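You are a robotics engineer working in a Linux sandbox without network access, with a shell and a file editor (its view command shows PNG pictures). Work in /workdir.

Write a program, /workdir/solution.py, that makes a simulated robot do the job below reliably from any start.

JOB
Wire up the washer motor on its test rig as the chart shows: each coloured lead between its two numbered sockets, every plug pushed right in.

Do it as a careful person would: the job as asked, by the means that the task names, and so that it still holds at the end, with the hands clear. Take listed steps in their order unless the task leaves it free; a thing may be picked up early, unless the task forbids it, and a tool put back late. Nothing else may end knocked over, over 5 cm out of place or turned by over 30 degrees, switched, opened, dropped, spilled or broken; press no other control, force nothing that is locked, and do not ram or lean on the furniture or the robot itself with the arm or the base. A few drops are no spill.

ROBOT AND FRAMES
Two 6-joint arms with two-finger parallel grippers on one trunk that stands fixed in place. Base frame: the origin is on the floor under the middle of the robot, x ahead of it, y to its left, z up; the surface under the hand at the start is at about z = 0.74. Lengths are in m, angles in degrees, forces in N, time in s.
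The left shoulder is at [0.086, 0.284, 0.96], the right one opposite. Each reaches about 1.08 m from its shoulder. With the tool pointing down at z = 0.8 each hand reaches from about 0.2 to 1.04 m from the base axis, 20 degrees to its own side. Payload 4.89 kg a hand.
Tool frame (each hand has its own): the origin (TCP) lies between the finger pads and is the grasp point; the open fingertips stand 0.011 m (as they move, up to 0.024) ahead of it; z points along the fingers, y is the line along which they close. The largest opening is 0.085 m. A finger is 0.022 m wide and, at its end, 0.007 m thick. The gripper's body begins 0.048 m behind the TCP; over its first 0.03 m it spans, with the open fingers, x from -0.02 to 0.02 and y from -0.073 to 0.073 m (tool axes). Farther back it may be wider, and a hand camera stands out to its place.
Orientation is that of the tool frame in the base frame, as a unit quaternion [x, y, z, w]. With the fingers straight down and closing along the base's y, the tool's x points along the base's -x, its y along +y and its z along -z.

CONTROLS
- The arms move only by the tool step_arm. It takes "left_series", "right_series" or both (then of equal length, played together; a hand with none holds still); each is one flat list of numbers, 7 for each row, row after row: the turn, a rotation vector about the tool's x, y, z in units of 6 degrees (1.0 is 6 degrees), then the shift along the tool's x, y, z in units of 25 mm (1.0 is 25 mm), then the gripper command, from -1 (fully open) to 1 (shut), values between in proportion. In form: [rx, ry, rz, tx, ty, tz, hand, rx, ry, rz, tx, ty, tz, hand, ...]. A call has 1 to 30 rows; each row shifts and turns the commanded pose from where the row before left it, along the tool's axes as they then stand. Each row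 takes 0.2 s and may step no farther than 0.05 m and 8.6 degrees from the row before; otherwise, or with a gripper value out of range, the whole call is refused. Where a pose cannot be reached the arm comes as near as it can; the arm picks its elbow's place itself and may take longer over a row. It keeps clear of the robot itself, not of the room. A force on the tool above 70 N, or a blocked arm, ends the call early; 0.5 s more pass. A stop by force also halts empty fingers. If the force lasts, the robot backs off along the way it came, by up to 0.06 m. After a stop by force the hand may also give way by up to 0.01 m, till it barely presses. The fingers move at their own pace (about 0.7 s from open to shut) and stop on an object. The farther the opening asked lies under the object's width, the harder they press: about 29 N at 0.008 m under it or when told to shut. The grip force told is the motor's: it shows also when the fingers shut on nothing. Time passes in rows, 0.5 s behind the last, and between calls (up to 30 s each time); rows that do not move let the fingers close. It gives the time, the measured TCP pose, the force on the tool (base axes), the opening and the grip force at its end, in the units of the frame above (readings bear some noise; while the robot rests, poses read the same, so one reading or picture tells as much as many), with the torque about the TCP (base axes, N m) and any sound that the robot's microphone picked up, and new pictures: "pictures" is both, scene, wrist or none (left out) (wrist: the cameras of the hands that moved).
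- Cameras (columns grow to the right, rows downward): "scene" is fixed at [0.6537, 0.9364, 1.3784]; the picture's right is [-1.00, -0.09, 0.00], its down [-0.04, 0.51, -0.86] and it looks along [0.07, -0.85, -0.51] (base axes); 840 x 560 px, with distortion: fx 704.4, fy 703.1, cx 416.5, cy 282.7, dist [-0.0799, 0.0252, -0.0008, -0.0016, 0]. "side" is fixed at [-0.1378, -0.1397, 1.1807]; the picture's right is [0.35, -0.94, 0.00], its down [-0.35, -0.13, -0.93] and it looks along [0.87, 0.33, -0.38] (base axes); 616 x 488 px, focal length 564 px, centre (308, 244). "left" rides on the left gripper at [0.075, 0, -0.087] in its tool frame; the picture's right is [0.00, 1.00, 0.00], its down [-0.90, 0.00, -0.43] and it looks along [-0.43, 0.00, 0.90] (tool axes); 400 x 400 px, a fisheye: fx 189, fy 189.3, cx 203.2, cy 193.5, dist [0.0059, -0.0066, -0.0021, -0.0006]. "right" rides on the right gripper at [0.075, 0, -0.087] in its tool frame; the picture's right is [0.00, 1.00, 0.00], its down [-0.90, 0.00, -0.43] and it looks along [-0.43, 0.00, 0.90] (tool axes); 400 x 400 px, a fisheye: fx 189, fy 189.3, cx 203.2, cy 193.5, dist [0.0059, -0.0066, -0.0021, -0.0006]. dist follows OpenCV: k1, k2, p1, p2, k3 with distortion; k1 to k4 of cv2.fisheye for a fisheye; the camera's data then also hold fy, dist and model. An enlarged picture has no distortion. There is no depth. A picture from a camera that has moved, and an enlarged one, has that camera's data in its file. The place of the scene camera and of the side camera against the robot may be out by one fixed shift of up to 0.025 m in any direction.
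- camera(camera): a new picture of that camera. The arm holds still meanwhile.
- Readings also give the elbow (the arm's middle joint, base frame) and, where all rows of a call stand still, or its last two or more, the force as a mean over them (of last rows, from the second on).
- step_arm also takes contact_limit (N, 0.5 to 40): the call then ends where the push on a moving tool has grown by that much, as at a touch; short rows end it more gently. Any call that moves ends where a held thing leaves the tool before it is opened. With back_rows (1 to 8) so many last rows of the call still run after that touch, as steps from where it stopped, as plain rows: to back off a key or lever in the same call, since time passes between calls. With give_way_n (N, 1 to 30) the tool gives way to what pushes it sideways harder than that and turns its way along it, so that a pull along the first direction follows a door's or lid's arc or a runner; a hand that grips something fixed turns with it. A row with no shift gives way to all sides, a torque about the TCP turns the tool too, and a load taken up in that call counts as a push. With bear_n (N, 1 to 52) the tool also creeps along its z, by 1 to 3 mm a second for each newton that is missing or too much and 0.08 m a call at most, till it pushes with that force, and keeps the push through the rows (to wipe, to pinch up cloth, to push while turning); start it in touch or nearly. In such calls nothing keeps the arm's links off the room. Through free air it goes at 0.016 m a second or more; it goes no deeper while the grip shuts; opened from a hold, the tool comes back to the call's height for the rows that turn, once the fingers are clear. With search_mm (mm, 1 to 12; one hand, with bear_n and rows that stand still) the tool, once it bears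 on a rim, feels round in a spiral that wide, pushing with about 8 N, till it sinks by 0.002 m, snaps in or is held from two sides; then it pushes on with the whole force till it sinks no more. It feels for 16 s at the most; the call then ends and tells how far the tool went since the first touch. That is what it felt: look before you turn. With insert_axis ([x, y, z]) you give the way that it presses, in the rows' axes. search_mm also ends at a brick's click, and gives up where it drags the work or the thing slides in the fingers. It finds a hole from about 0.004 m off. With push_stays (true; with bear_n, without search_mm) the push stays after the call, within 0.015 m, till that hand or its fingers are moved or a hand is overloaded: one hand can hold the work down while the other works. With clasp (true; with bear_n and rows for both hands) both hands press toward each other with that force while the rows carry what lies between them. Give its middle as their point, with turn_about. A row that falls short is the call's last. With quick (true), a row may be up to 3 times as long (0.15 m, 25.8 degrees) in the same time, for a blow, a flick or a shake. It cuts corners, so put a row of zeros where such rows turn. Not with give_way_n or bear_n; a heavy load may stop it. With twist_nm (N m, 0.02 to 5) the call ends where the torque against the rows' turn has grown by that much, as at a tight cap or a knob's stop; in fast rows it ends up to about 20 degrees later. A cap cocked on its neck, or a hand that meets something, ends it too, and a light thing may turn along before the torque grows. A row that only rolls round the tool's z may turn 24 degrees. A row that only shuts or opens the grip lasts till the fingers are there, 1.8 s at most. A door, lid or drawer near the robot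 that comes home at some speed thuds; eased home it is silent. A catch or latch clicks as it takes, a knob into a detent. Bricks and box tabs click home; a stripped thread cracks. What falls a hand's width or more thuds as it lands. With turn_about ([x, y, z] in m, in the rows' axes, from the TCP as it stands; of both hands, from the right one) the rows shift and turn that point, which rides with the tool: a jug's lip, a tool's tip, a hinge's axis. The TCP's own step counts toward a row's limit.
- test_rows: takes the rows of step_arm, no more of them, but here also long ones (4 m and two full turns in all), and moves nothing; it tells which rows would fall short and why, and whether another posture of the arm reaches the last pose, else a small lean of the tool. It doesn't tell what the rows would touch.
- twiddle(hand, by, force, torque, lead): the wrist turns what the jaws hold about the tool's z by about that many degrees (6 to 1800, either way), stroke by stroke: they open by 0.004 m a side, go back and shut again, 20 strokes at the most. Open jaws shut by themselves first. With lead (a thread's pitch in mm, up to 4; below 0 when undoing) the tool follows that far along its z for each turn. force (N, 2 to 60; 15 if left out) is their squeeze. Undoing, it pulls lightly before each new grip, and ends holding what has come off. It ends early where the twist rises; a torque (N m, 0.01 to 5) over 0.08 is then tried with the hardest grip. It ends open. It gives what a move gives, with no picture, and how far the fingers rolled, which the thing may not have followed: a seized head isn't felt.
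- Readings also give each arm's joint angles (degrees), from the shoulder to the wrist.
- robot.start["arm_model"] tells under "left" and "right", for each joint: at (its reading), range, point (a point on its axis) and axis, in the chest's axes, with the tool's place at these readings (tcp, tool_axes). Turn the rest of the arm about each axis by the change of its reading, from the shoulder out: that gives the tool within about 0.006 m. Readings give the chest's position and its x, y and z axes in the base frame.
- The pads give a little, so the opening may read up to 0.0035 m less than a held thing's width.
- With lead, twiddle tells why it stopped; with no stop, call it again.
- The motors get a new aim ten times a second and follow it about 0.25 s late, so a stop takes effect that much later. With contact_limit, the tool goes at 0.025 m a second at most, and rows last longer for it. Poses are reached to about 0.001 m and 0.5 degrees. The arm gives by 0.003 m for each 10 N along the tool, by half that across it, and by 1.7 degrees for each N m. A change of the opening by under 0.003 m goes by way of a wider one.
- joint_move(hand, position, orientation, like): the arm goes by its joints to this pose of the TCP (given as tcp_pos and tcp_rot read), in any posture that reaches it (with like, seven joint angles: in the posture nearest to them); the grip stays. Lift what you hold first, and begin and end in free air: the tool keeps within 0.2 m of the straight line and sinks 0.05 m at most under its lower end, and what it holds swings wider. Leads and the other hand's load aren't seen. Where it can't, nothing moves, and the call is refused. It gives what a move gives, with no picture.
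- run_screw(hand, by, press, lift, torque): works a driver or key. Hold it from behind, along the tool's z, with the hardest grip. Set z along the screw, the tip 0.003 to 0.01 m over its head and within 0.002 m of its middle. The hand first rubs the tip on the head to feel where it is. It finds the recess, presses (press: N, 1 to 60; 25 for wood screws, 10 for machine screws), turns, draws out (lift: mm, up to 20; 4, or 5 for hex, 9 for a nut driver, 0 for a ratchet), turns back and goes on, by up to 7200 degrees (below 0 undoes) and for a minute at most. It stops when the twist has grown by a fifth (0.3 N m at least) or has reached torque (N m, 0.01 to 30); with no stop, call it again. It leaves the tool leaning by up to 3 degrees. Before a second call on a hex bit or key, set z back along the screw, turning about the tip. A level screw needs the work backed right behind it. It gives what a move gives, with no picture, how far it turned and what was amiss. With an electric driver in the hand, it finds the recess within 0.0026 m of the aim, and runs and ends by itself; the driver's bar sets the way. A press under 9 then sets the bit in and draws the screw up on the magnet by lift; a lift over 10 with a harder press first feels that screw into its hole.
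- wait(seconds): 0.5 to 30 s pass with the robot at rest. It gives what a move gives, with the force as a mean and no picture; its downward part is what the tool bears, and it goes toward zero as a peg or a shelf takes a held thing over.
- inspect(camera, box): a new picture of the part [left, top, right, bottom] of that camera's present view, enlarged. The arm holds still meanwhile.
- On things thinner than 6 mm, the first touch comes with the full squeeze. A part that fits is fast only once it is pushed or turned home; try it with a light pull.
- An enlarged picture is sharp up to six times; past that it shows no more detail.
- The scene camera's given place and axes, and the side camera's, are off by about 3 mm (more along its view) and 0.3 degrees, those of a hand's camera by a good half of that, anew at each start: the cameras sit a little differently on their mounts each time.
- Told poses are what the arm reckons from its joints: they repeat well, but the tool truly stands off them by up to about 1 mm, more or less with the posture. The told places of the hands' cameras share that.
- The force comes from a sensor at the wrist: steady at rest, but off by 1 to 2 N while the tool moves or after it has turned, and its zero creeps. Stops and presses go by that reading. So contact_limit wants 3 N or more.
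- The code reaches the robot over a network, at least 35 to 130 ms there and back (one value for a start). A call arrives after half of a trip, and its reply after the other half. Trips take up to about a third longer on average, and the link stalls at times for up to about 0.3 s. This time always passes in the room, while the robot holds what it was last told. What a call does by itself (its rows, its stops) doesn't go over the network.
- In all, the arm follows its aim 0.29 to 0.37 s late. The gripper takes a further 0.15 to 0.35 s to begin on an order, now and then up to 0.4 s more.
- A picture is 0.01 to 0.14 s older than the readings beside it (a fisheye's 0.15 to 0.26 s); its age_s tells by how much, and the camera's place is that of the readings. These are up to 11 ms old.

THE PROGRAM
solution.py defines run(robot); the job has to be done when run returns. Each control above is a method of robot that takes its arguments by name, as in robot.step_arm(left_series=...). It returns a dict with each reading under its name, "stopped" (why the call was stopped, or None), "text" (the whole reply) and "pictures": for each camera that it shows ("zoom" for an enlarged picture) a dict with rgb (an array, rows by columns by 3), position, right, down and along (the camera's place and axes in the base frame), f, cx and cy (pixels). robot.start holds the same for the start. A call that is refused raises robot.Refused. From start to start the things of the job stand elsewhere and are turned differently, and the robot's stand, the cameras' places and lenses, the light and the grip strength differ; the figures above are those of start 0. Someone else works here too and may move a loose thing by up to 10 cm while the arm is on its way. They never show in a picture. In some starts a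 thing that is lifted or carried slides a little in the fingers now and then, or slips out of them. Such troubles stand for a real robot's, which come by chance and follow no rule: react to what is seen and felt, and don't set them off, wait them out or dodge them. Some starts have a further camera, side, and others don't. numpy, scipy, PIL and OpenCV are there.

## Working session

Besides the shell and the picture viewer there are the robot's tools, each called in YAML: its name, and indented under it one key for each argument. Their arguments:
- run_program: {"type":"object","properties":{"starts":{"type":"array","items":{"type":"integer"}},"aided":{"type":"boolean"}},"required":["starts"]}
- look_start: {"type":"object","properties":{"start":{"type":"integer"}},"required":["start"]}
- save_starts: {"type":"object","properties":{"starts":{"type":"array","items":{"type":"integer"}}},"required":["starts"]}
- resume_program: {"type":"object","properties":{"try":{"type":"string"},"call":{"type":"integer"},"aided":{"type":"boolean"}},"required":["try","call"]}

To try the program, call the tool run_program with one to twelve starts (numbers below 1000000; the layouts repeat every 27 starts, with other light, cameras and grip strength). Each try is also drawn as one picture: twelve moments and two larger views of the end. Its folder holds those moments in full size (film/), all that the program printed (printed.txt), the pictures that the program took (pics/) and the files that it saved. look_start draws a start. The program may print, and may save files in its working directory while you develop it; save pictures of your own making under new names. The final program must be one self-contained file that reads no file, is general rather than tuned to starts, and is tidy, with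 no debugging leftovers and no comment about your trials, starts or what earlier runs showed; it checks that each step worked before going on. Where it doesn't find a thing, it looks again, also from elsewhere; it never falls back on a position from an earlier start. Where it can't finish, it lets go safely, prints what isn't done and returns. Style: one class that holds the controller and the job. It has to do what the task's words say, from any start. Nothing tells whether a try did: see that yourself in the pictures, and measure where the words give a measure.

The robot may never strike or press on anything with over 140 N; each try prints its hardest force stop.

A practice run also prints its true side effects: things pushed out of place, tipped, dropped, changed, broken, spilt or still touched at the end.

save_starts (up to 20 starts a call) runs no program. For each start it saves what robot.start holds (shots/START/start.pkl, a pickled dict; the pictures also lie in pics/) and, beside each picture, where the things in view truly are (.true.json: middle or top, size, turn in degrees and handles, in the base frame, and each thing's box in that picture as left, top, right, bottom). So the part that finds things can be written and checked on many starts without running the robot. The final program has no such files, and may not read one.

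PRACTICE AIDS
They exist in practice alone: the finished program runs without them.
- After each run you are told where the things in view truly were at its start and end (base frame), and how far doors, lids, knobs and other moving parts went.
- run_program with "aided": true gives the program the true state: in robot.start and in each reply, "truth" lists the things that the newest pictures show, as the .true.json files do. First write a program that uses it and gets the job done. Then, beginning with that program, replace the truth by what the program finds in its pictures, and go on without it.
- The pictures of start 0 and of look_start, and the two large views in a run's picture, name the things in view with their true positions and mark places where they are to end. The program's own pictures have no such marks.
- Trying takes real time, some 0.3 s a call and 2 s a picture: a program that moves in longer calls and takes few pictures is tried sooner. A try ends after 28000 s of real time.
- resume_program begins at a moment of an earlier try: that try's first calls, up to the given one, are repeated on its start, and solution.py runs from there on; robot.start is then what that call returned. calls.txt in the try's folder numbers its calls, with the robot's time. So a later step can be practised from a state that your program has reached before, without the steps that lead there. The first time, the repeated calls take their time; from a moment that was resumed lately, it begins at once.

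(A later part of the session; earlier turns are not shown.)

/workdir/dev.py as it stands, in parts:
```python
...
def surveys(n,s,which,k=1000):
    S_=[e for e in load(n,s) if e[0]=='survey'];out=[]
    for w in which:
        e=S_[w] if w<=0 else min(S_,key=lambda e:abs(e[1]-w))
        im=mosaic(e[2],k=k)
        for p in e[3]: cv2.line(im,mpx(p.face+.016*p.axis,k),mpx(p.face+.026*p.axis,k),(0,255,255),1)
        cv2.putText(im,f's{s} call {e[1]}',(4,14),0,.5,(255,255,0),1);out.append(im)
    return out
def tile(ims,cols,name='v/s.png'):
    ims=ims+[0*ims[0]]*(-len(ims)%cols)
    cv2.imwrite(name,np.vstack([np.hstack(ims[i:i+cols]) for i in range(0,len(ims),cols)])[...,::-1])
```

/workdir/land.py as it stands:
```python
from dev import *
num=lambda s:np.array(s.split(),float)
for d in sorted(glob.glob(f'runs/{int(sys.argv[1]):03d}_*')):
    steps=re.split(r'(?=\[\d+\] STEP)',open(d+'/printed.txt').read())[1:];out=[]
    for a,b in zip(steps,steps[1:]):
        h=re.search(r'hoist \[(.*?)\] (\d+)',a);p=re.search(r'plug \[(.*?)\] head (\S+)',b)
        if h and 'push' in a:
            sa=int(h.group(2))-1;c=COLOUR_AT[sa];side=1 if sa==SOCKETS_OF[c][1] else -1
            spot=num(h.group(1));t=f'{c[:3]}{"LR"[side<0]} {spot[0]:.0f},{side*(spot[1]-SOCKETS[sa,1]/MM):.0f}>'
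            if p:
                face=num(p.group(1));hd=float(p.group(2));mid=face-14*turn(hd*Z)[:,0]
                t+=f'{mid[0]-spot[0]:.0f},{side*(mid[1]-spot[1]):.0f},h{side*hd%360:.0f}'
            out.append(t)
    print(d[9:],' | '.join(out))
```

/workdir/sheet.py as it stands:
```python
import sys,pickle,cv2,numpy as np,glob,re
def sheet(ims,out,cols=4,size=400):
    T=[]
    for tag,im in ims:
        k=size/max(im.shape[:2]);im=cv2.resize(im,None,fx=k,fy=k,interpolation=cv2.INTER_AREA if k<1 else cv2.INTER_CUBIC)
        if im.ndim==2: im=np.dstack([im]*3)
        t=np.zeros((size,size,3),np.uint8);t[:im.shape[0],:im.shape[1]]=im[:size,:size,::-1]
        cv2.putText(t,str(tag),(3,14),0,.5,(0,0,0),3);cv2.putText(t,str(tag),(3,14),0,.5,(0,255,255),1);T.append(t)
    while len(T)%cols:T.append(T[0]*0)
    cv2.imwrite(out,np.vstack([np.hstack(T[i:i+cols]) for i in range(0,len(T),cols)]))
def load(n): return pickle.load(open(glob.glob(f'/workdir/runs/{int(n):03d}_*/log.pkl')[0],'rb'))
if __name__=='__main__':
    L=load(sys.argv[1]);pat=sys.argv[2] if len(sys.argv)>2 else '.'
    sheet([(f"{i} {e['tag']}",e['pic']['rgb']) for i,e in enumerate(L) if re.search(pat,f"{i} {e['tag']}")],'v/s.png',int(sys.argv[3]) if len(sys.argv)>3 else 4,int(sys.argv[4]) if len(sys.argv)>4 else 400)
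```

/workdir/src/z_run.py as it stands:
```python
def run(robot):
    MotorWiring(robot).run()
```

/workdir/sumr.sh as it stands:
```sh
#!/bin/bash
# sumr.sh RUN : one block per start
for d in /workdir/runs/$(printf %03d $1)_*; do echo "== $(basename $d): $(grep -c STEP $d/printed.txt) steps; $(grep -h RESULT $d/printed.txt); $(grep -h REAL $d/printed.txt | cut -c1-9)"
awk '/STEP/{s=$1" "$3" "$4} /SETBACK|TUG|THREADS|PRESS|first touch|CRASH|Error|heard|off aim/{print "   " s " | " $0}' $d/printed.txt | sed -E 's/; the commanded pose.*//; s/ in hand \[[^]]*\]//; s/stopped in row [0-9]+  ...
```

run_program:
  starts: [1,2,6,9,11,12,14,15,16]

```text
start 1: the program ran to its end; ended at 1073 s after 553 calls; force stops 0; side effects: none; picture: runs/012_start1/film.png
truly, at the start (base frame, m): green lead middle [0.717, 0.185, 0.744]; green plug middle [0.807, 0.178, 0.746], turned -108.0 degrees; green plug middle [0.794, 0.138, 0.746], turned -108.0 degrees; black lead middle [0.889, 0.332, 0.743]; black plug middle [0.971, 0.294, 0.746], turned -129.0 degrees; black plug middle [0.944, 0.261, 0.746], turned -129.0 degrees; white lead middle [0.713, 0.08, 0.744]; white plug middle [0.783, 0.027, 0.746], turned -136.0 degrees; white plug middle [0.753, -0.002, 0.746], turned -136.0 degrees; red lead middle [0.803, 0.225, 0.743]; red plug middle [0.893, 0.218, 0.746], turned -108.0 degrees; red plug middle [0.88, 0.178, 0.746], turned -108.0 degrees; blue lead middle [0.436, -0.058, 0.743]; blue plug middle [0.525, -0.076, 0.746], turned -115.0 degrees; blue plug middle [0.507, -0.114, 0.746], turned -115.0 degrees; orange lead middle [0.676, 0.146, 0.743]
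truly, at the end (base frame, m): green lead middle [0.899, 0.212, 0.763]; green plug middle [0.976, 0.169, 0.78], turned -135.0 degrees; green plug middle [0.944, 0.137, 0.78], turned -135.0 degrees; black lead middle [0.834, 0.146, 0.764]; black plug middle [0.921, 0.114, 0.78], turned -135.0 degrees; black plug middle [0.866, 0.059, 0.78], turned -135.0 degrees; white lead middle [0.816, 0.126, 0.761]; white plug middle [0.898, 0.092, 0.78], turned -135.0 degrees; white plug middle [0.843, 0.036, 0.78], turned -135.0 degrees; red lead middle [0.733, 0.045, 0.765]; red plug middle [0.821, 0.014, 0.78], turned -135.0 degrees; red plug middle [0.765, -0.041, 0.78], turned -135.0 degrees; blue lead middle [0.689, -0.01, 0.764]; blue plug middle [0.798, -0.009, 0.78], turned -135.0 degrees; blue plug middle [0.688, -0.119, 0.78], turned -135.0 degrees; orange lead middle [0.666, -0.02, 0.764]

start 2: the program ran to its end; ended at 1060 s after 532 calls; force stops 0; side effects: none; picture: runs/012_start2/film.png
truly, at the start (base frame, m): green lead middle [0.668, 0.281, 0.747]; green plug middle [0.756, 0.274, 0.746], turned -106.0 degrees; green plug middle [0.745, 0.233, 0.746], turned -106.0 degrees; black lead middle [0.816, 0.399, 0.742]; black plug middle [0.867, 0.342, 0.746], turned -131.0 degrees; black plug middle [0.839, 0.31, 0.746], turned -131.0 degrees; white lead middle [0.631, 0.388, 0.743]; white plug middle [0.699, 0.328, 0.746], turned -145.0 degrees; white plug middle [0.664, 0.304, 0.746], turned -145.0 degrees; red lead middle [0.753, 0.45, 0.743]; red plug middle [0.806, 0.378, 0.746], turned -157.0 degrees; red plug middle [0.768, 0.362, 0.746], turned -157.0 degrees; blue lead middle [0.4, 0.126, 0.743]; blue plug middle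 [0.471, 0.07, 0.746], turned -142.0 degrees; blue plug middle [0.438, 0.044, 0.746], turned -142.0 degrees; orange lead middle [0.572, 0.253, 0.743]
truly, at the end (base frame, m): green lead middle [0.832, 0.356, 0.765]; green plug middle [0.906, 0.311, 0.78], turned -136.0 degrees; green plug middle [0.873, 0.278, 0.78], turned -135.0 degrees; black lead middle [0.783, 0.297, 0.761]; black plug middle [0.85, 0.256, 0.78], turned -135.0 degrees; black plug middle [0.795, 0.2, 0.78], turned -135.0 degrees; white lead middle [0.74, 0.265, 0.765]; white plug middle [0.828, 0.233, 0.78], turned -135.0 degrees; white plug middle [0.772, 0.178, 0.78], turned -134.0 degrees; red lead middle [0.663, 0.186, 0.762]; red plug middle [0.75, 0.155, 0.78], turned -135.0 degrees; red plug middle [0.695, 0.1, 0.78], turned -135.0 degrees; blue lead middle [0.617, 0.132, 0.769]; blue plug middle [0.727, 0.133, 0.78], turned -135.0 degrees; blue plug middle [0.617, 0.022, 0.78], turned -135.0 degrees; orange lead middle [0.597, 0.122, 0.762]

start 6: the program ran to its end; ended at 1049 s after 530 calls; force stops 0; side effects: none; picture: runs/012_start6/film.png
truly, at the start (base frame, m): green lead middle [0.714, 0.231, 0.743]; green plug middle [0.785, 0.176, 0.746], turned -141.0 degrees; green plug middle [0.752, 0.15, 0.746], turned -141.0 degrees; black lead middle [0.813, 0.443, 0.743]; black plug middle [0.884, 0.388, 0.746], turned -141.0 degrees; black plug middle [0.852, 0.361, 0.746], turned -141.0 degrees; white lead middle [0.616, 0.065, 0.744]; white plug middle [0.7, 0.029, 0.746], turned -126.0 degrees; white plug middle [0.674, -0.001, 0.746], turned -124.0 degrees; red lead middle [0.818, 0.284, 0.743]; red plug middle [0.89, 0.23, 0.746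], turned -140.0 degrees; red plug middle [0.858, 0.203, 0.746], turned -140.0 degrees; blue lead middle [0.378, 0.0, 0.743]; blue plug middle [0.461, -0.034, 0.746], turned -126.0 degrees; blue plug middle [0.436, -0.068, 0.746], turned -126.0 degrees; orange lead middle [0.581, 0.03, 0.744]
truly, at the end (base frame, m): green lead middle [0.865, 0.248, 0.762]; green plug middle [0.941, 0.205, 0.78], turned -135.0 degrees; green plug middle [0.908, 0.172, 0.78], turned -135.0 degrees; black lead middle [0.799, 0.182, 0.763]; black plug middle [0.886, 0.15, 0.78], turned -135.0 degrees; black plug middle [0.831, 0.094, 0.78], turned -135.0 degrees; white lead middle [0.776, 0.159, 0.763]; white plug middle [0.863, 0.127, 0.78], turned -135.0 degrees; white plug middle [0.808, 0.072, 0.78], turned -135.0 degrees; red lead middle [0.699, 0.081, 0.763]; red plug middle [0.785, 0.049, 0.78], turned -135.0 degrees; red plug middle [0.73, -0.006, 0.78], turned -135.0 degrees; blue lead middle [0.652, 0.026, 0.769]; blue plug middle [0.763, 0.027, 0.78], turned -135.0 degrees; blue plug middle [0.652, -0.084, 0.78], turned -135.0 degrees; orange lead middle [0.632, 0.015, 0.761]

start 9: the program ran to its end; ended at 1239 s after 606 calls; force stops 0; side effects: none; picture: runs/012_start9/film.png
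truly, at the start (base frame, m): green lead middle [0.738, 0.22, 0.743]; green plug middle [0.805, 0.159, 0.746], turned -146.0 degrees; green plug middle [0.77, 0.135, 0.746], turned -146.0 degrees; black lead middle [0.717, 0.457, 0.742]; black plug middle [0.795, 0.411, 0.746], turned -134.0 degrees; black plug middle [0.765, 0.381, 0.746], turned -134.0 degrees; white lead middle [0.589, 0.183, 0.743]; white plug middle [0.678, 0.168, 0.746], turned -113.0 degrees; white plug middle [0.661, 0.129, 0.746], turned -113.0 degrees; red lead middle [0.777, 0.318, 0.743]; red plug middle [0.84, 0.254, 0.746], turned -149.0 degrees; red plug middle [0.804, 0.232, 0.746], turned -149.0 degrees; blue lead middle [0.466, -0.081, 0.743]; blue plug middle [0.522, -0.152, 0.746], turned -155.0 degrees; blue plug middle [0.484, -0.17, 0.746], turned -155.0 degrees; orange lead middle [0.637, 0.066, 0.743]
truly, at the end (base frame, m): green lead middle [0.865, 0.248, 0.761]; green plug middle [0.941, 0.205, 0.78], turned -135.0 degrees; green plug middle [0.908, 0.172, 0.78], turned -135.0 degrees; black lead middle [0.799, 0.182, 0.764]; black plug middle [0.886, 0.15, 0.78], turned -135.0 degrees; black plug middle [0.831, 0.094, 0.78], turned -135.0 degrees; white lead middle [0.775, 0.159, 0.766]; white plug middle [0.863, 0.127, 0.78], turned -135.0 degrees; white plug middle [0.808, 0.072, 0.78], turned -135.0 degrees; red lead middle [0.698, 0.081, 0.763]; red plug middle [0.785, 0.049, 0.78], turned -135.0 degrees; red plug middle [0.73, -0.006, 0.78], turned -135.0 degrees; blue lead middle [0.652, 0.026, 0.769]; blue plug middle [0.763, 0.027, 0.78], turned -135.0 degrees; blue plug middle [0.652, -0.084, 0.78], turned -135.0 degrees; orange lead middle [0.632,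 0.014, 0.761]

start 11: the program ran to its end; ended at 1031 s after 533 calls; force stops 0; side effects: none; picture: runs/012_start11/film.png
truly, at the start (base frame, m): green lead middle [0.796, 0.361, 0.743]; green plug middle [0.85, 0.288, 0.746], turned -157.0 degrees; green plug middle [0.811, 0.272, 0.746], turned -157.0 degrees; black lead middle [0.824, 0.494, 0.745]; black plug middle [0.91, 0.482, 0.746], turned -114.0 degrees; black plug middle [0.898, 0.438, 0.746], turned -116.0 degrees; white lead middle [0.676, 0.187, 0.743]; white plug middle [0.735, 0.138, 0.746], turned -123.0 degrees; white plug middle [0.712, 0.103, 0.746], turned -123.0 degrees; red lead middle [0.786, 0.477, 0.743]; red plug middle [0.835, 0.399, 0.746], turned -157.0 degrees; red plug middle [0.794, 0.39, 0.746], turned -161.0 degrees; blue lead middle [0.483, 0.015, 0.743]; blue plug middle [0.569, -0.011, 0.746], turned -120.0 degrees; blue plug middle [0.548, -0.048, 0.746], turned -120.0 degrees; orange lead middle [0.553, 0.241, 0.743]
truly, at the end (base frame, m): green lead middle [0.901, 0.354, 0.761]; green plug middle [0.976, 0.311, 0.78], turned -135.0 degrees; green plug middle [0.944, 0.278, 0.78], turned -135.0 degrees; black lead middle [0.836, 0.288, 0.761]; black plug middle [0.921, 0.256, 0.78], turned -135.0 degrees; black plug middle [0.866, 0.201, 0.78], turned -135.0 degrees; white lead middle [0.827, 0.275, 0.764]; white plug middle [0.898, 0.233, 0.78], turned -135.0 degrees; white plug middle [0.843, 0.178, 0.78], turned -135.0 degrees; red lead middle [0.734, 0.187, 0.762]; red plug middle [0.821, 0.155, 0.78], turned -135.0 degrees; red plug middle [0.765, 0.1, 0.78], turned -135.0 degrees; blue lead middle [0.689, 0.132, 0.766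]; blue plug middle [0.798, 0.133, 0.78], turned -135.0 degrees; blue plug middle [0.688, 0.022, 0.78], turned -135.0 degrees; orange lead middle [0.666, 0.122, 0.767]

start 12: the program ran to its end; ended at 1055 s after 533 calls; force stops 0; side effects: none; picture: runs/012_start12/film.png
truly, at the start (base frame, m): green lead middle [0.672, 0.143, 0.743]; green plug middle [0.76, 0.121, 0.746], turned -117.0 degrees; green plug middle [0.74, 0.084, 0.746], turned -117.0 degrees; black lead middle [0.823, 0.302, 0.743]; black plug middle [0.904, 0.265, 0.746], turned -128.0 degrees; black plug middle [0.879, 0.232, 0.746], turned -128.0 degrees; white lead middle [0.654, 0.245, 0.743]; white plug middle [0.699, 0.167, 0.746], turned -164.0 degrees; white plug middle [0.653, 0.153, 0.746], turned -168.0 degrees; red lead middle [0.734, 0.229, 0.743]; red plug middle [0.821, 0.208, 0.746], turned -117.0 degrees; red plug middle [0.802, 0.171, 0.746], turned -117.0 degrees; blue lead middle [0.39, -0.169, 0.743]; blue plug middle [0.48, -0.172, 0.746], turned -105.0 degrees; blue plug middle [0.468, -0.212, 0.746], turned -105.0 degrees; orange lead middle [0.577, 0.011, 0.743]
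truly, at the end (base frame, m): green lead middle [0.865, 0.248, 0.761]; green plug middle [0.941, 0.205, 0.78], turned -135.0 degrees; green plug middle [0.908, 0.172, 0.78], turned -135.0 degrees; black lead middle [0.8, 0.182, 0.761]; black plug middle [0.886, 0.15, 0.78], turned -135.0 degrees; black plug middle [0.83, 0.094, 0.78], turned -135.0 degrees; white lead middle [0.776, 0.159, 0.763]; white plug middle [0.863, 0.127, 0.78], turned -135.0 degrees; white plug middle [0.808, 0.072, 0.78], turned -135.0 degrees; red lead middle [0.699, 0.08, 0.762]; red plug middle [0.785, 0.049, 0.78], turned -135.0 degrees; red plug middle [0.73, -0.006, 0.78], turned -135.0 degrees; blue lead middle [0.653, 0.026, 0.767]; blue plug middle [0.763, 0.027, 0.78], turned -135.0 degrees; blue plug middle [0.652, -0.084, 0.78], turned -135.0 degrees; orange lead middle [0.637, 0.019, 0.762]

start 14: the program ran to its end; ended at 1046 s after 537 calls; force stops 0; side effects: none; picture: runs/012_start14/film.png
truly, at the start (base frame, m): green lead middle [0.672, 0.355, 0.743]; green plug middle [0.739, 0.295, 0.746], turned -146.0 degrees; green plug middle [0.704, 0.271, 0.746], turned -146.0 degrees; black lead middle [0.871, 0.412, 0.743]; black plug middle [0.949, 0.367, 0.746], turned -133.0 degrees; black plug middle [0.92, 0.336, 0.746], turned -133.0 degrees; white lead middle [0.691, 0.244, 0.743]; white plug middle [0.774, 0.205, 0.746], turned -133.0 degrees; white plug middle [0.745, 0.175, 0.746], turned -133.0 degrees; red lead middle [0.715, 0.414, 0.743]; red plug middle [0.801, 0.386, 0.746], turned -121.0 degrees; red plug middle [0.779, 0.35, 0.746], turned -121.0 degrees; blue lead middle [0.48, -0.006, 0.743]; blue plug middle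 [0.543, -0.071, 0.746], turned -150.0 degrees; blue plug middle [0.506, -0.092, 0.746], turned -150.0 degrees; orange lead middle [0.599, 0.224, 0.743]
truly, at the end (base frame, m): green lead middle [0.865, 0.319, 0.763]; green plug middle [0.941, 0.275, 0.78], turned -135.0 degrees; green plug middle [0.908, 0.243, 0.78], turned -135.0 degrees; black lead middle [0.799, 0.252, 0.762]; black plug middle [0.886, 0.22, 0.78], turned -135.0 degrees; black plug middle [0.83, 0.165, 0.78], turned -135.0 degrees; white lead middle [0.772, 0.226, 0.763]; white plug middle [0.863, 0.198, 0.78], turned -135.0 degrees; white plug middle [0.808, 0.143, 0.78], turned -135.0 degrees; red lead middle [0.698, 0.152, 0.764]; red plug middle [0.785, 0.12, 0.78], turned -135.0 degrees; red plug middle [0.73, 0.065, 0.78], turned -135.0 degrees; blue lead middle [0.653, 0.096, 0.768]; blue plug middle [0.763, 0.097, 0.78], turned -135.0 degrees; blue plug middle [0.652, -0.013, 0.78], turned -135.0 degrees; orange lead middle [0.632, 0.086, 0.762]

start 15: the program ran to its end; ended at 1183 s after 580 calls; force stops 0; side effects: none; picture: runs/012_start15/film.png
truly, at the start (base frame, m): green lead middle [0.758, 0.289, 0.743]; green plug middle [0.835, 0.242, 0.746], turned -135.0 degrees; green plug middle [0.805, 0.212, 0.746], turned -135.0 degrees; black lead middle [0.89, 0.465, 0.743]; black plug middle [0.948, 0.397, 0.746], turned -153.0 degrees; black plug middle [0.911, 0.378, 0.746], turned -153.0 degrees; white lead middle [0.714, 0.166, 0.743]; white plug middle [0.779, 0.103, 0.746], turned -148.0 degrees; white plug middle [0.743, 0.081, 0.746], turned -148.0 degrees; red lead middle [0.85, 0.376, 0.743]; red plug middle [0.9, 0.301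, 0.746], turned -160.0 degrees; red plug middle [0.861, 0.287, 0.746], turned -160.0 degrees; blue lead middle [0.426, 0.047, 0.743]; blue plug middle [0.509, 0.012, 0.746], turned -126.0 degrees; blue plug middle [0.485, -0.022, 0.746], turned -126.0 degrees; orange lead middle [0.574, 0.183, 0.743]
truly, at the end (base frame, m): green lead middle [0.9, 0.284, 0.763]; green plug middle [0.976, 0.24, 0.78], turned -135.0 degrees; green plug middle [0.944, 0.208, 0.78], turned -135.0 degrees; black lead middle [0.834, 0.217, 0.764]; black plug middle [0.921, 0.185, 0.78], turned -135.0 degrees; black plug middle [0.866, 0.13, 0.78], turned -135.0 degrees; white lead middle [0.811, 0.194, 0.762]; white plug middle [0.898, 0.162, 0.78], turned -135.0 degrees; white plug middle [0.843, 0.107, 0.78], turned -135.0 degrees; red lead middle [0.736, 0.117, 0.761]; red plug middle [0.821, 0.085, 0.78], turned -136.0 degrees; red plug middle [0.765, 0.029, 0.78], turned -135.0 degrees; blue lead middle [0.688, 0.061, 0.767]; blue plug middle [0.798, 0.062, 0.78], turned -135.0 degrees; blue plug middle [0.688, -0.048, 0.78], turned -135.0 degrees; orange lead middle [0.667, 0.052, 0.767]

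start 16: the program ran to its end; ended at 1051 s after 538 calls; force stops 0; side effects: none; picture: runs/012_start16/film.png
truly, at the start (base frame, m): green lead middle [0.738, 0.254, 0.743]; green plug middle [0.807, 0.197, 0.746], turned -143.0 degrees; green plug middle [0.774, 0.172, 0.746], turned -143.0 degrees; black lead middle [0.852, 0.464, 0.743]; black plug middle [0.921, 0.407, 0.746], turned -143.0 degrees; black plug middle [0.888, 0.381, 0.746], turned -143.0 degrees; white lead middle [0.627, 0.134, 0.743]; white plug middle [0.713, 0.111, 0.746], turned -119.0 degrees; white plug middle [0.693, 0.074, 0.746], turned -119.0 degrees; red lead middle [0.801, 0.403, 0.743]; red plug middle [0.856, 0.332, 0.746], turned -156.0 degrees; red plug middle [0.818, 0.315, 0.746], turned -156.0 degrees; blue lead middle [0.453, -0.02, 0.743]; blue plug middle [0.521, -0.079, 0.746], turned -144.0 degrees; blue plug middle [0.487, -0.104, 0.746], turned -144.0 degrees; orange lead middle [0.545, 0.056, 0.743]
truly, at the end (base frame, m): green lead middle [0.865, 0.319, 0.762]; green plug middle [0.941, 0.276, 0.78], turned -135.0 degrees; green plug middle [0.908, 0.243, 0.78], turned -135.0 degrees; black lead middle [0.799, 0.252, 0.761]; black plug middle [0.886, 0.22, 0.78], turned -135.0 degrees; black plug middle [0.83, 0.165, 0.78], turned -135.0 degrees; white lead middle [0.777, 0.229, 0.762]; white plug middle [0.863, 0.198, 0.78], turned -135.0 degrees; white plug middle [0.808, 0.143, 0.78], turned -135.0 degrees; red lead middle [0.698, 0.152, 0.763]; red plug middle [0.785, 0.12, 0.78], turned -135.0 degrees; red plug middle [0.73, 0.065, 0.78], turned -135.0 degrees; blue lead middle [0.653, 0.096, 0.768]; blue plug middle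 [0.763, 0.097, 0.78], turned -135.0 degrees; blue plug middle [0.652, -0.013, 0.78], turned -135.0 degrees; orange lead middle [0.632, 0.085, 0.761]
```

```bash
cd /workdir && ./sumr.sh 12 && python3 land.py 12
```

```text
== 012_start1: 17 steps; [553] RESULT 16 set() 1072.6; REAL 1158
 [275] red 0 | [283] plug [-74.9 -58.5 5.9] head 26 pitch -0 score 0.95 cost 0.77 open 11 tilt 0 TUG [-35. -17.4 -0. ]
== 012_start11: 16 steps; [533] RESULT 16 set() 1031.2; REAL 1121
== 012_start12: 16 steps; [533] RESULT 16 set() 1054.6; REAL 1121
== 012_start14: 16 steps; [537] RESULT 16 set() 1045.4; REAL 1179
== 012_start15: 18 steps; [580] RESULT 16 set() 1182.7; REAL 1245
 [94] red 0 | [111] SETBACK the plug sits badly in the fingers
 [181] black 0 | [189] plug [-131. 88. 5.8] head -18 pitch -1 score 0.97 cost 0.73 open 11 tilt 0 TUG [-31.5 9.5 -0. ]
== 012_start16: 16 steps; [538] RESULT 16 set() 1051.2; REAL 1124
== 012_start2: 16 steps; [532] RESULT 16 set() 1060.3; REAL 1193
== 012_start6: 16 steps; [530] RESULT 16 set() 1049.2; REAL 1182
== 012_start9: 18 steps; [606] RESULT 16 set() 1238.2; REAL 1364
 [210] green 1 | [223] text: heard: thud | the held thing left the tool
 [210] green 1 | [223] SETBACK the held thing left the tool
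 [261] black 0 | [278] SETBACK the plug sits badly in the fingers
start1 greR -155,160>-14,-17,h88 | whiR -125,50>-20,-11,h70 | bluL -195,100>-4,2,h96 | oraL -195,100>-12,-10,h104 | redL -195,100>-7,5,h102 | blaL -195,100>-9,0,h103 | yelR -195,100>-10,-7,h102 | purL -195,100>-13,-7,h106
start11 greR -175,130>-18,-24,h84 | redL -195,100>-9,-3,h100 | blaR -195,100>-9,-4,h102 | whiL -195,100>30,46,h128 | bluR -175,130>-12,-4,h78 | oraL -195,100>-17,-16,h107 | purL -195,100>-12,-11,h106 | yelL -195,100>-5,7,h100
start12 redR -195,100>-7,-3,h92 | blaR -165,50>-17,-14,h98 | greR -195,100>-2,-1,h101 | whiL -195,100>-16,-20,h105 | oraL -195,100>-8,-8,h107 | bluL -195,100>-12,-17,h98 | yelR -195,110>-10,-7,h100 | purR -195,100>-14,-17,h105
start14 greR -175,120>-26,-15,h84 | blaR -195,50>-14,-3,h90 | whiL -195,60>-19,-21,h107 | redL -195,100>-8,-6,h100 | oraL -195,100>-12,-10,h104 | yelL -185,140>-5,-8,h96 | bluL -195,100>-8,-6,h101 | purR -195,100>-9,-11,h103
start15 whiR -195,100>-9,-8,h99 | greR -195,100>-16,-11,h103 | blaL -195,100>-8,3,h102 | redL -195,100>-11,-19,h97 | yelL -195,100>-6,4,h88 | purR -195,120>-5,-9,h86 | bluR -125,150>-19,-10,h73 | oraR -195,100>-15,-20,h106
start16 redL -195,70>-7,-6,h103 | greL -205,50>-13,-4,h114 | blaL -195,100>-6,2,h101 | whiL -195,100>-4,-2,h100 | oraR -195,100>-43,-17,h95 | bluL -185,140>-15,-14,h101 | yelR -195,100>-10,-3,h104 | purL -195,100>-10,-1,h103
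start2 blaL -195,70>-5,22,h114 | purL -185,130>-4,-2,h80 | oraR -185,90>-17,-17,h97 | redR -195,100>-12,-14,h98 | greL -195,100>-6,-0,h104 | whiR -195,100>-13,-14,h104 | bluR -195,90>-9,5,h100 | yelL -195,100>-11,-13,h103
start6 redL -195,80>-7,-16,h101 | greR -195,100>-11,-5,h106 | blaR -195,100>-13,-7,h103 | whiL -195,100>-4,-2,h99 | oraR -165,70>-18,-12,h94 | bluL -195,100>-6,5,h96 | purR -195,50>-13,-7,h111 | yelL -195,100>-10,-16,h104
start9 oraR -205,70>-11,-13,h112 | redR -195,110>-12,-16,h96 | greR -195,100>-12,-8,h104 | blaR -195,80>-14,-6,h104 | whiR -195,100>-15,-8,h104 | bluL -195,100>-10,-8,h102 | purL -195,100>-13,-11,h105 | yelL -195,100>-8,1,h101
```

```bash
cd /workdir && cp -r src old/src_run012 && python3 - <<'E'
from dev import *
ims=[]
for s in (1,2,6,9,11,12,14,15,16): ims+=[im[:140,60:520] for im in surveys(12,s,[-1],660)]
tile(ims,3)
E
```

```text
(no output)
```

View /workdir/v/s.png

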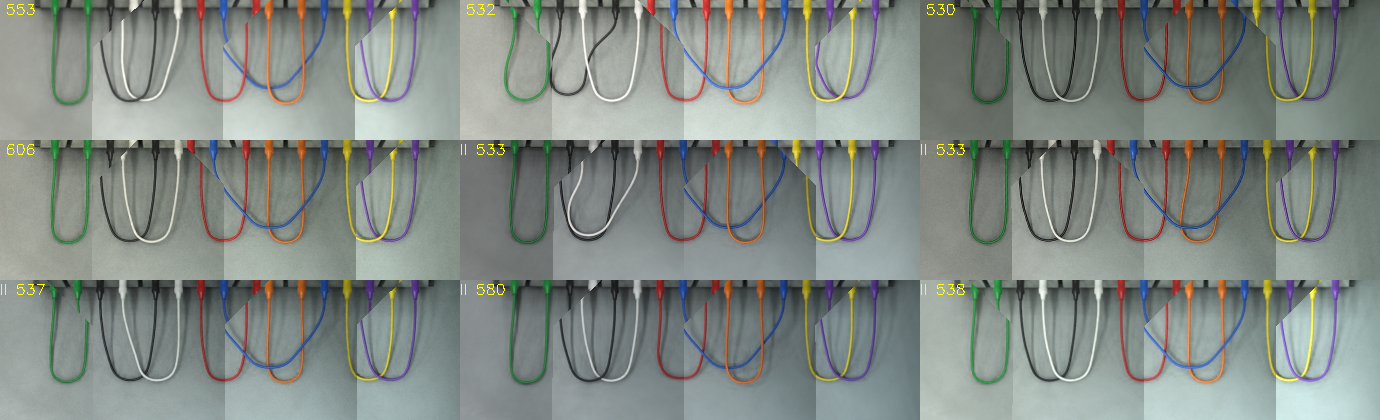

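View /workdir/runs/012_start9/film.png

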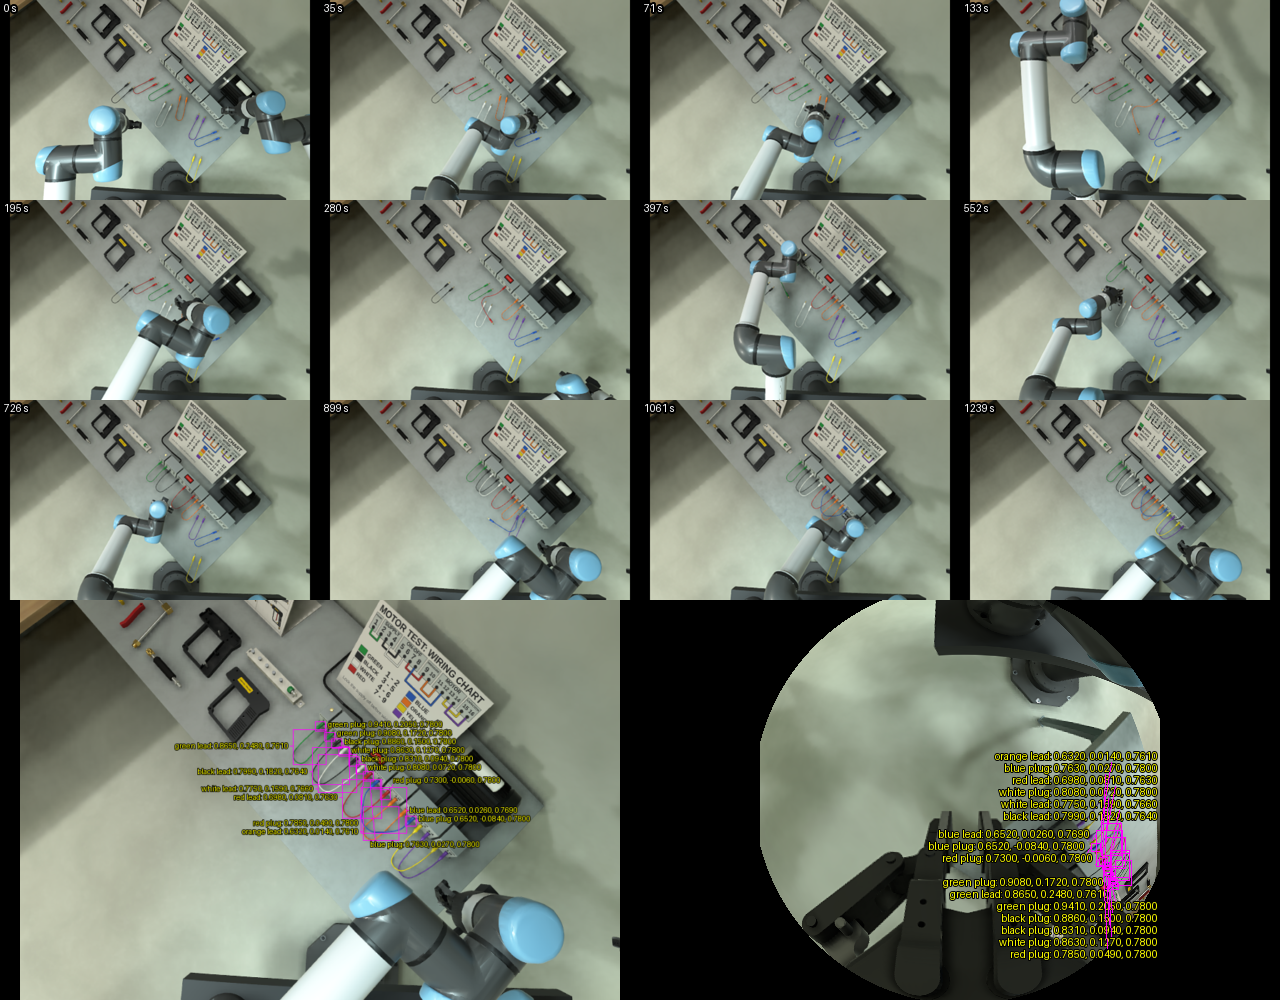

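```bash
cd /workdir && cat build.py && wc -l src/*.py && cat src/a_head.py src/b_rings.py
```

```text
#!/usr/bin/env python3
import sys,glob
final='final' in sys.argv
parts=[p for p in sorted(glob.glob('/workdir/src/[a-y]_*.py'))]+['/workdir/src/z_run.py' if final else '/workdir/src/z_dev.py']
s=''.join(open(p).read() for p in parts)
if final: s=''.join(l for l in s.splitlines(True) if '#DEV' not in l)
open('/workdir/solution.py','w').write(s);compile(s,'s','exec');print(len(s.splitlines()),'lines')
  168 src/a_head.py
   87 src/b_rings.py
   29 src/c_arm.py
  189 src/d_plugs.py
  147 src/e_plan.py
  524 src/m_main.py
   37 src/z_dev.py
    2 src/z_run.py
 1183 total
"""Wires the washer motor's test rig: eight coloured leads, each between its two sockets.

The left arm does the work and sees with its own hand camera. Once the socket row is found, all
places are in the rig's frame: origin on the bench under socket 1, x into the panel, y to the
left, z up. Lengths are in m and angles in degrees.
"""
from collections import Counter, namedtuple
from contextlib import suppress
from functools import cache
from itertools import combinations, product

import cv2
import numpy as np
from scipy.ndimage import percentile_filter
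from scipy.optimize import least_squares
from scipy.spatial import cKDTree
from scipy.spatial.transform import Rotation

MM = 0.001
X, Y, Z = np.eye(3)

# The wiring chart.
CHART = {"green": (1, 2), "black": (3, 5), "white": (4, 6), "red": (7, 9),
         "blue": (8, 12), "orange": (10, 11), "yellow": (13, 15), "purple": (14, 16)}
SOCKETS_OF = {colour: [number - 1 for number in numbers] for colour, numbers in CHART.items()}
COLOUR_AT = {socket: colour for colour, sockets in SOCKETS_OF.items() for socket in sockets}
PARTNER = {socket: sum(SOCKETS_OF[colour]) - socket for socket, colour in COLOUR_AT.items()}

# The rig: sockets 1 to 16, each inside a printed dark ring.
BENCH_HEIGHT = 0.74
SOCKET_ROW = MM * np.array([0, 46, 78, 110, 156, 188, 220, 252,
                            298, 330, 376, 408, 440, 472, 518, 550])
SOCKET_HEIGHT = 40 * MM
SOCKETS = SOCKET_HEIGHT * Z - np.outer(SOCKET_ROW, Y)
RING_RADII = (4.7 * MM, 7.7 * MM)
# From each x on, the height that the hand stays above: socket boxes, motor, chart.
SKYLINE = ((-0.003, 0.095), (0.06, 0.17), (0.17, 0.30))
# The part of the bench on which plugs are laid down.
BENCH_LOW, BENCH_HIGH = np.array([-0.26, -0.63]), np.array([-0.03, 0.11])

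# A lead and its plugs, measured from the barrels' front faces.
LEAD_LENGTH = 0.334
PIN_LENGTH = 16 * MM
BODY_LENGTH = 35 * MM
PLUG_RADIUS = 5.5 * MM
# Points of its outline: station and radius in mm, and angle from the side toward the front.
BODY_OUTLINE = ((-0.4, 5.9, 60), (-0.4, 5.9, 50), (-0.4, 5.9, 40), (-0.4, 5.9, 30), (-2, 6, 0),
                (-8, 5.4, 0), (-12, 5.4, 0), (-16, 5.4, 0), (-21, 6, 0), (-24, 6, 0),
                (-25, 6, -20), (-25, 6, -35), (-31, 3.4, 0), (-34, 2.95, 0), (-35, 2.8, -30))
PIN_OUTLINE = ((8, 2, 0), (10.5, 2, 0), (13, 2, 0), (15, 1.55, 45), (15.8, 1.1, 80))
HUES = {"red": 1, "orange": 21, "brass": 41, "yellow": 52, "green": 133, "blue": 222, "purple": 268}
PAINTS = (*CHART, "brass")

# The hand, in the tool's frame.
MAX_OPENING = 85 * MM
PICK_OPENING = 18 * MM
GRIP_WIDTHS = (10 * MM, 13 * MM)
FINGER_END = 24 * MM
FINGER_HALF_WIDTH = 11 * MM
FINGER_THICKNESS = 7 * MM
FINGERTIPS = np.array([(x * FINGER_HALF_WIDTH, y * 14 * MM, FINGER_END) for x in (-1, 1) for y in (-1, 1)])
SIGHT = np.array([-0.22, 0.0, 0.975])
HAND_HULL = MM * np.array([(x, side * y, z) for side in (-1, 0, 1) for x, y, z in (
    (-14, 30, -10), (14, 30, -10), (-20, 45, -25), (20, 45, -25), (-20, 65, -60), (20, 65, -60),
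    (-40, 55, -85), (-45, 45, -160), (-60, 60, -300), (95, 20, -65))])
JOINT_MARGINS = np.array([6, 6, 0, 20, 6, 6, 4])

# Heights of the hand: above all leads, with a hanging lead just on the bench, and well off it.
TRAVEL_HEIGHT = 0.11
TOUCHDOWN_HEIGHT = 0.30
HOIST_HEIGHT = 0.35
# The x at which the hand is behind the loops of all wired leads.
BEHIND_LOOPS = -0.19
SEATING_FORCE = 14
SEATED_GAP = 1.2 * MM
# How many steps in a row may pass without a further plug going in.
PATIENCE = 14

Pose = namedtuple("Pose", "pos rot")
View = namedtuple("View", "rgb pose f centre masks contrasts")
Plug = namedtuple("Plug", "colour face axis score")
Grasp = namedtuple("Grasp", "cost pose opening pull")
Landing = namedtuple("Landing", "worth side place")


# ---------------------------------------------------------------- geometry

def unit(v):
    return v / np.linalg.norm(v, axis=-1, keepdims=True)


def turn(rotvec):
    """The rotation matrix of a rotation vector in degrees."""
    return Rotation.from_rotvec(rotvec, degrees=True).as_matrix()


def turn_between(rot0, rot1):
    """The rotation vector, in the axes of rot0, that turns rot0 into rot1."""
    return Rotation.from_matrix(rot0.T @ rot1).as_rotvec(degrees=True)


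def chain(outer, inner):
    return Pose(outer.pos + outer.rot @ inner.pos, outer.rot @ inner.rot)


def invert(pose):
    return Pose(-pose.rot.T @ pose.pos, pose.rot.T)


def carry(pose, points):
    return points @ pose.rot.T + pose.pos


def carry_plug(pose, plug):
    return plug._replace(face=carry(pose, plug.face), axis=pose.rot @ plug.axis)


def middle_of(plug):
    return plug.face - 14 * MM * plug.axis


def distance(a, b):
    return np.linalg.norm(a - b, axis=-1)


def on_bench(places, margin):
    return np.all((places[..., :2] > BENCH_LOW + margin) & (places[..., :2] < BENCH_HIGH - margin), axis=-1)


def heading_of(v):
    return np.degrees(np.arctan2(v[1], v[0]))


def wrap(angle):
    return (angle + 180) % 360 - 180


def hand_rot(heading, tilt, roll=0.0):
    """Fingers down and leaning forward by tilt, the camera behind them facing the heading."""
    return turn(heading * Z) @ turn(roll * X) @ turn((180 - tilt) * Y)


def project(view, points):
    local = (points - view.pose.pos) @ view.pose.rot
    return view.centre + view.f * local[..., :2] / np.maximum(local[..., 2:], MM)


def rays(view, pixels):
    flat = (pixels - view.centre) / view.f
    return flat @ view.pose.rot[:, :2].T + view.pose.rot[:, 2]


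def on_plane(view, pixels, axis, level):
    """Where the pixels' rays meet the plane on which coordinate `axis` equals `level`."""
    ray = rays(view, pixels)
    return view.pose.pos + ray * (level - view.pose.pos[axis]) / ray[..., axis:axis + 1]


def sample(image, pixels):
    """The image's values on a two-dimensional array of pixels; zero outside of it."""
    return cv2.remap(image, pixels.astype(np.float32), None, cv2.INTER_LINEAR)


def peak_offset(before, at, after):
    """How far the top of the parabola through three samples lies from the middle one."""
    return 0.5 * (after - before) / np.maximum(2 * at - before - after, 1e-9)


# ---------------------------------------------------------------- seeing sockets

def find_rings(view, panel, half_width, half_height, step, least):
    """Pixels of the socket rings that lie about the middle of an upright panel."""
    reach = round(10 * MM / step)
    radius = step * np.hypot(*np.mgrid[-reach:reach + 1, -reach:reach + 1])
    ring = np.clip(np.maximum(RING_RADII[0] - radius, radius - RING_RADII[1]) / step, -1, 1)
    ys, zs = (np.arange(-half - 10 * MM, half + 10 * MM, step) for half in (half_width, half_height))
    pixels = project(view, carry(panel, ys[None, :, None] * Y + zs[:, None, None] * Z))
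    grey = sample(view.rgb.mean(axis=2).astype(np.float32), pixels)
    match = cv2.matchTemplate(grey, ring.astype(np.float32), cv2.TM_CCOEFF_NORMED)
    whole = cv2.erode(grey, np.ones(ring.shape))[reach:-reach, reach:-reach] > 0
    peaks = (match == cv2.dilate(match, np.ones((reach, reach)))) & (match > least) & whole
    spots = []
    for row, col in np.argwhere(peaks[1:-1, 1:-1]) + 1:
        spots.append([0, ys[col + reach] + step * peak_offset(*match[row, col - 1:col + 2]),
                      zs[row + reach] + step * peak_offset(*match[row - 1:row + 2, col])])
    return project(view, carry(panel, np.reshape(spots, (-1, 3))))


def ring_candidates(view):
    """Places at socket height where the view shows something like a ring, panel unknown."""
    places = []
    for swing, away in product(range(-30, 31, 15), np.geomspace(0.14, 0.6, 13)):
        rot = turn((heading_of(view.pose.rot[:, 2]) + swing) * Z)
        middle = view.pose.pos * (X + Y) + away * rot[:, 0] + SOCKET_HEIGHT * Z
        pixels = find_rings(view, Pose(middle, rot), 0.5, 0.02, MM, 0.62)
        places.extend(on_plane(view, pixels, 2, SOCKET_HEIGHT))
    return places


def match_socket_row(places, eye):
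    """The rig's pose from ring candidates seen from the eye, or None if it is in doubt."""
    spots = []
    for place in places:
        if all(np.linalg.norm(place - spot) > 4 * MM for spot in spots):
            spots.append(place)
    if len(spots) < 9:
        return None
    tree, fits = cKDTree(spots), []
    for left, right in combinations(spots, 2):
        if np.cross(left - eye, right - eye)[2] > 0:
            left, right = right, left
        span = np.linalg.norm(right - left)
        spans = SOCKET_ROW[None] - SOCKET_ROW[:, None]
        for i, j in np.argwhere((spans > 0.2) & (abs(spans - span) < 0.04 * span)):
            row = left + np.outer(spans[i] / spans[i, j], right - left)
            fits.append((np.sum(tree.query(row)[0] < 3 * MM), eye + (row - eye) * spans[i, j] / span))
    count, row = max(fits, key=lambda fit: fit[0], default=(0, None))
    rival = max((n for n, other in fits if np.linalg.norm(other[7] - row[7]) > 0.02), default=0)
    if count < max(9, rival + 2):
        return None
    return Pose(row[0] - SOCKET_HEIGHT * Z, turn((heading_of(row[-1] - row[0]) + 90) * Z))


def sight_sockets(view):
    """The free sockets that a view shows: their indices and their pixels."""
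    pixels = find_rings(view, Pose(SOCKETS.mean(axis=0), np.eye(3)), 0.3, 0.01, 0.3 * MM, 0.75)
    miss, index = cKDTree(SOCKETS).query(on_plane(view, pixels, 0, 0.0))
    return index[miss < 0.01], pixels[miss < 0.01]


def adjust(views):
    """Small corrections of the rig's pose and the camera's mount that explain the sockets seen.

    Also gives the set of sockets that were seen and their median miss.
    """
    sightings = [(view, *sight_sockets(view)) for view in views]

    def corrections(p):
        return Pose(p[:3] * MM, turn(p[3] * Z)), Pose(p[4:7] * MM, turn(p[7:]))

    def misses(p):
        rig, mount = corrections(p)
        parts = []
        for view, index, pixels in sightings:
            view, sockets = view._replace(pose=chain(view.pose, mount)), carry(rig, SOCKETS[index])
            depth = (sockets - view.pose.pos) @ view.pose.rot[:, 2:]
            parts.append((project(view, sockets) - pixels) * depth / view.f)
        return np.concatenate(parts).ravel()

    best = least_squares(lambda p: np.r_[misses(p) / (0.25 * MM), p[4:7] / 3, p[7:] / 0.3],
                         np.zeros(10), loss="soft_l1").x
    seen = {i for _, index, _ in sightings for i in index}
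    return *corrections(best), seen, np.median(abs(misses(best))) if seen else np.inf
```

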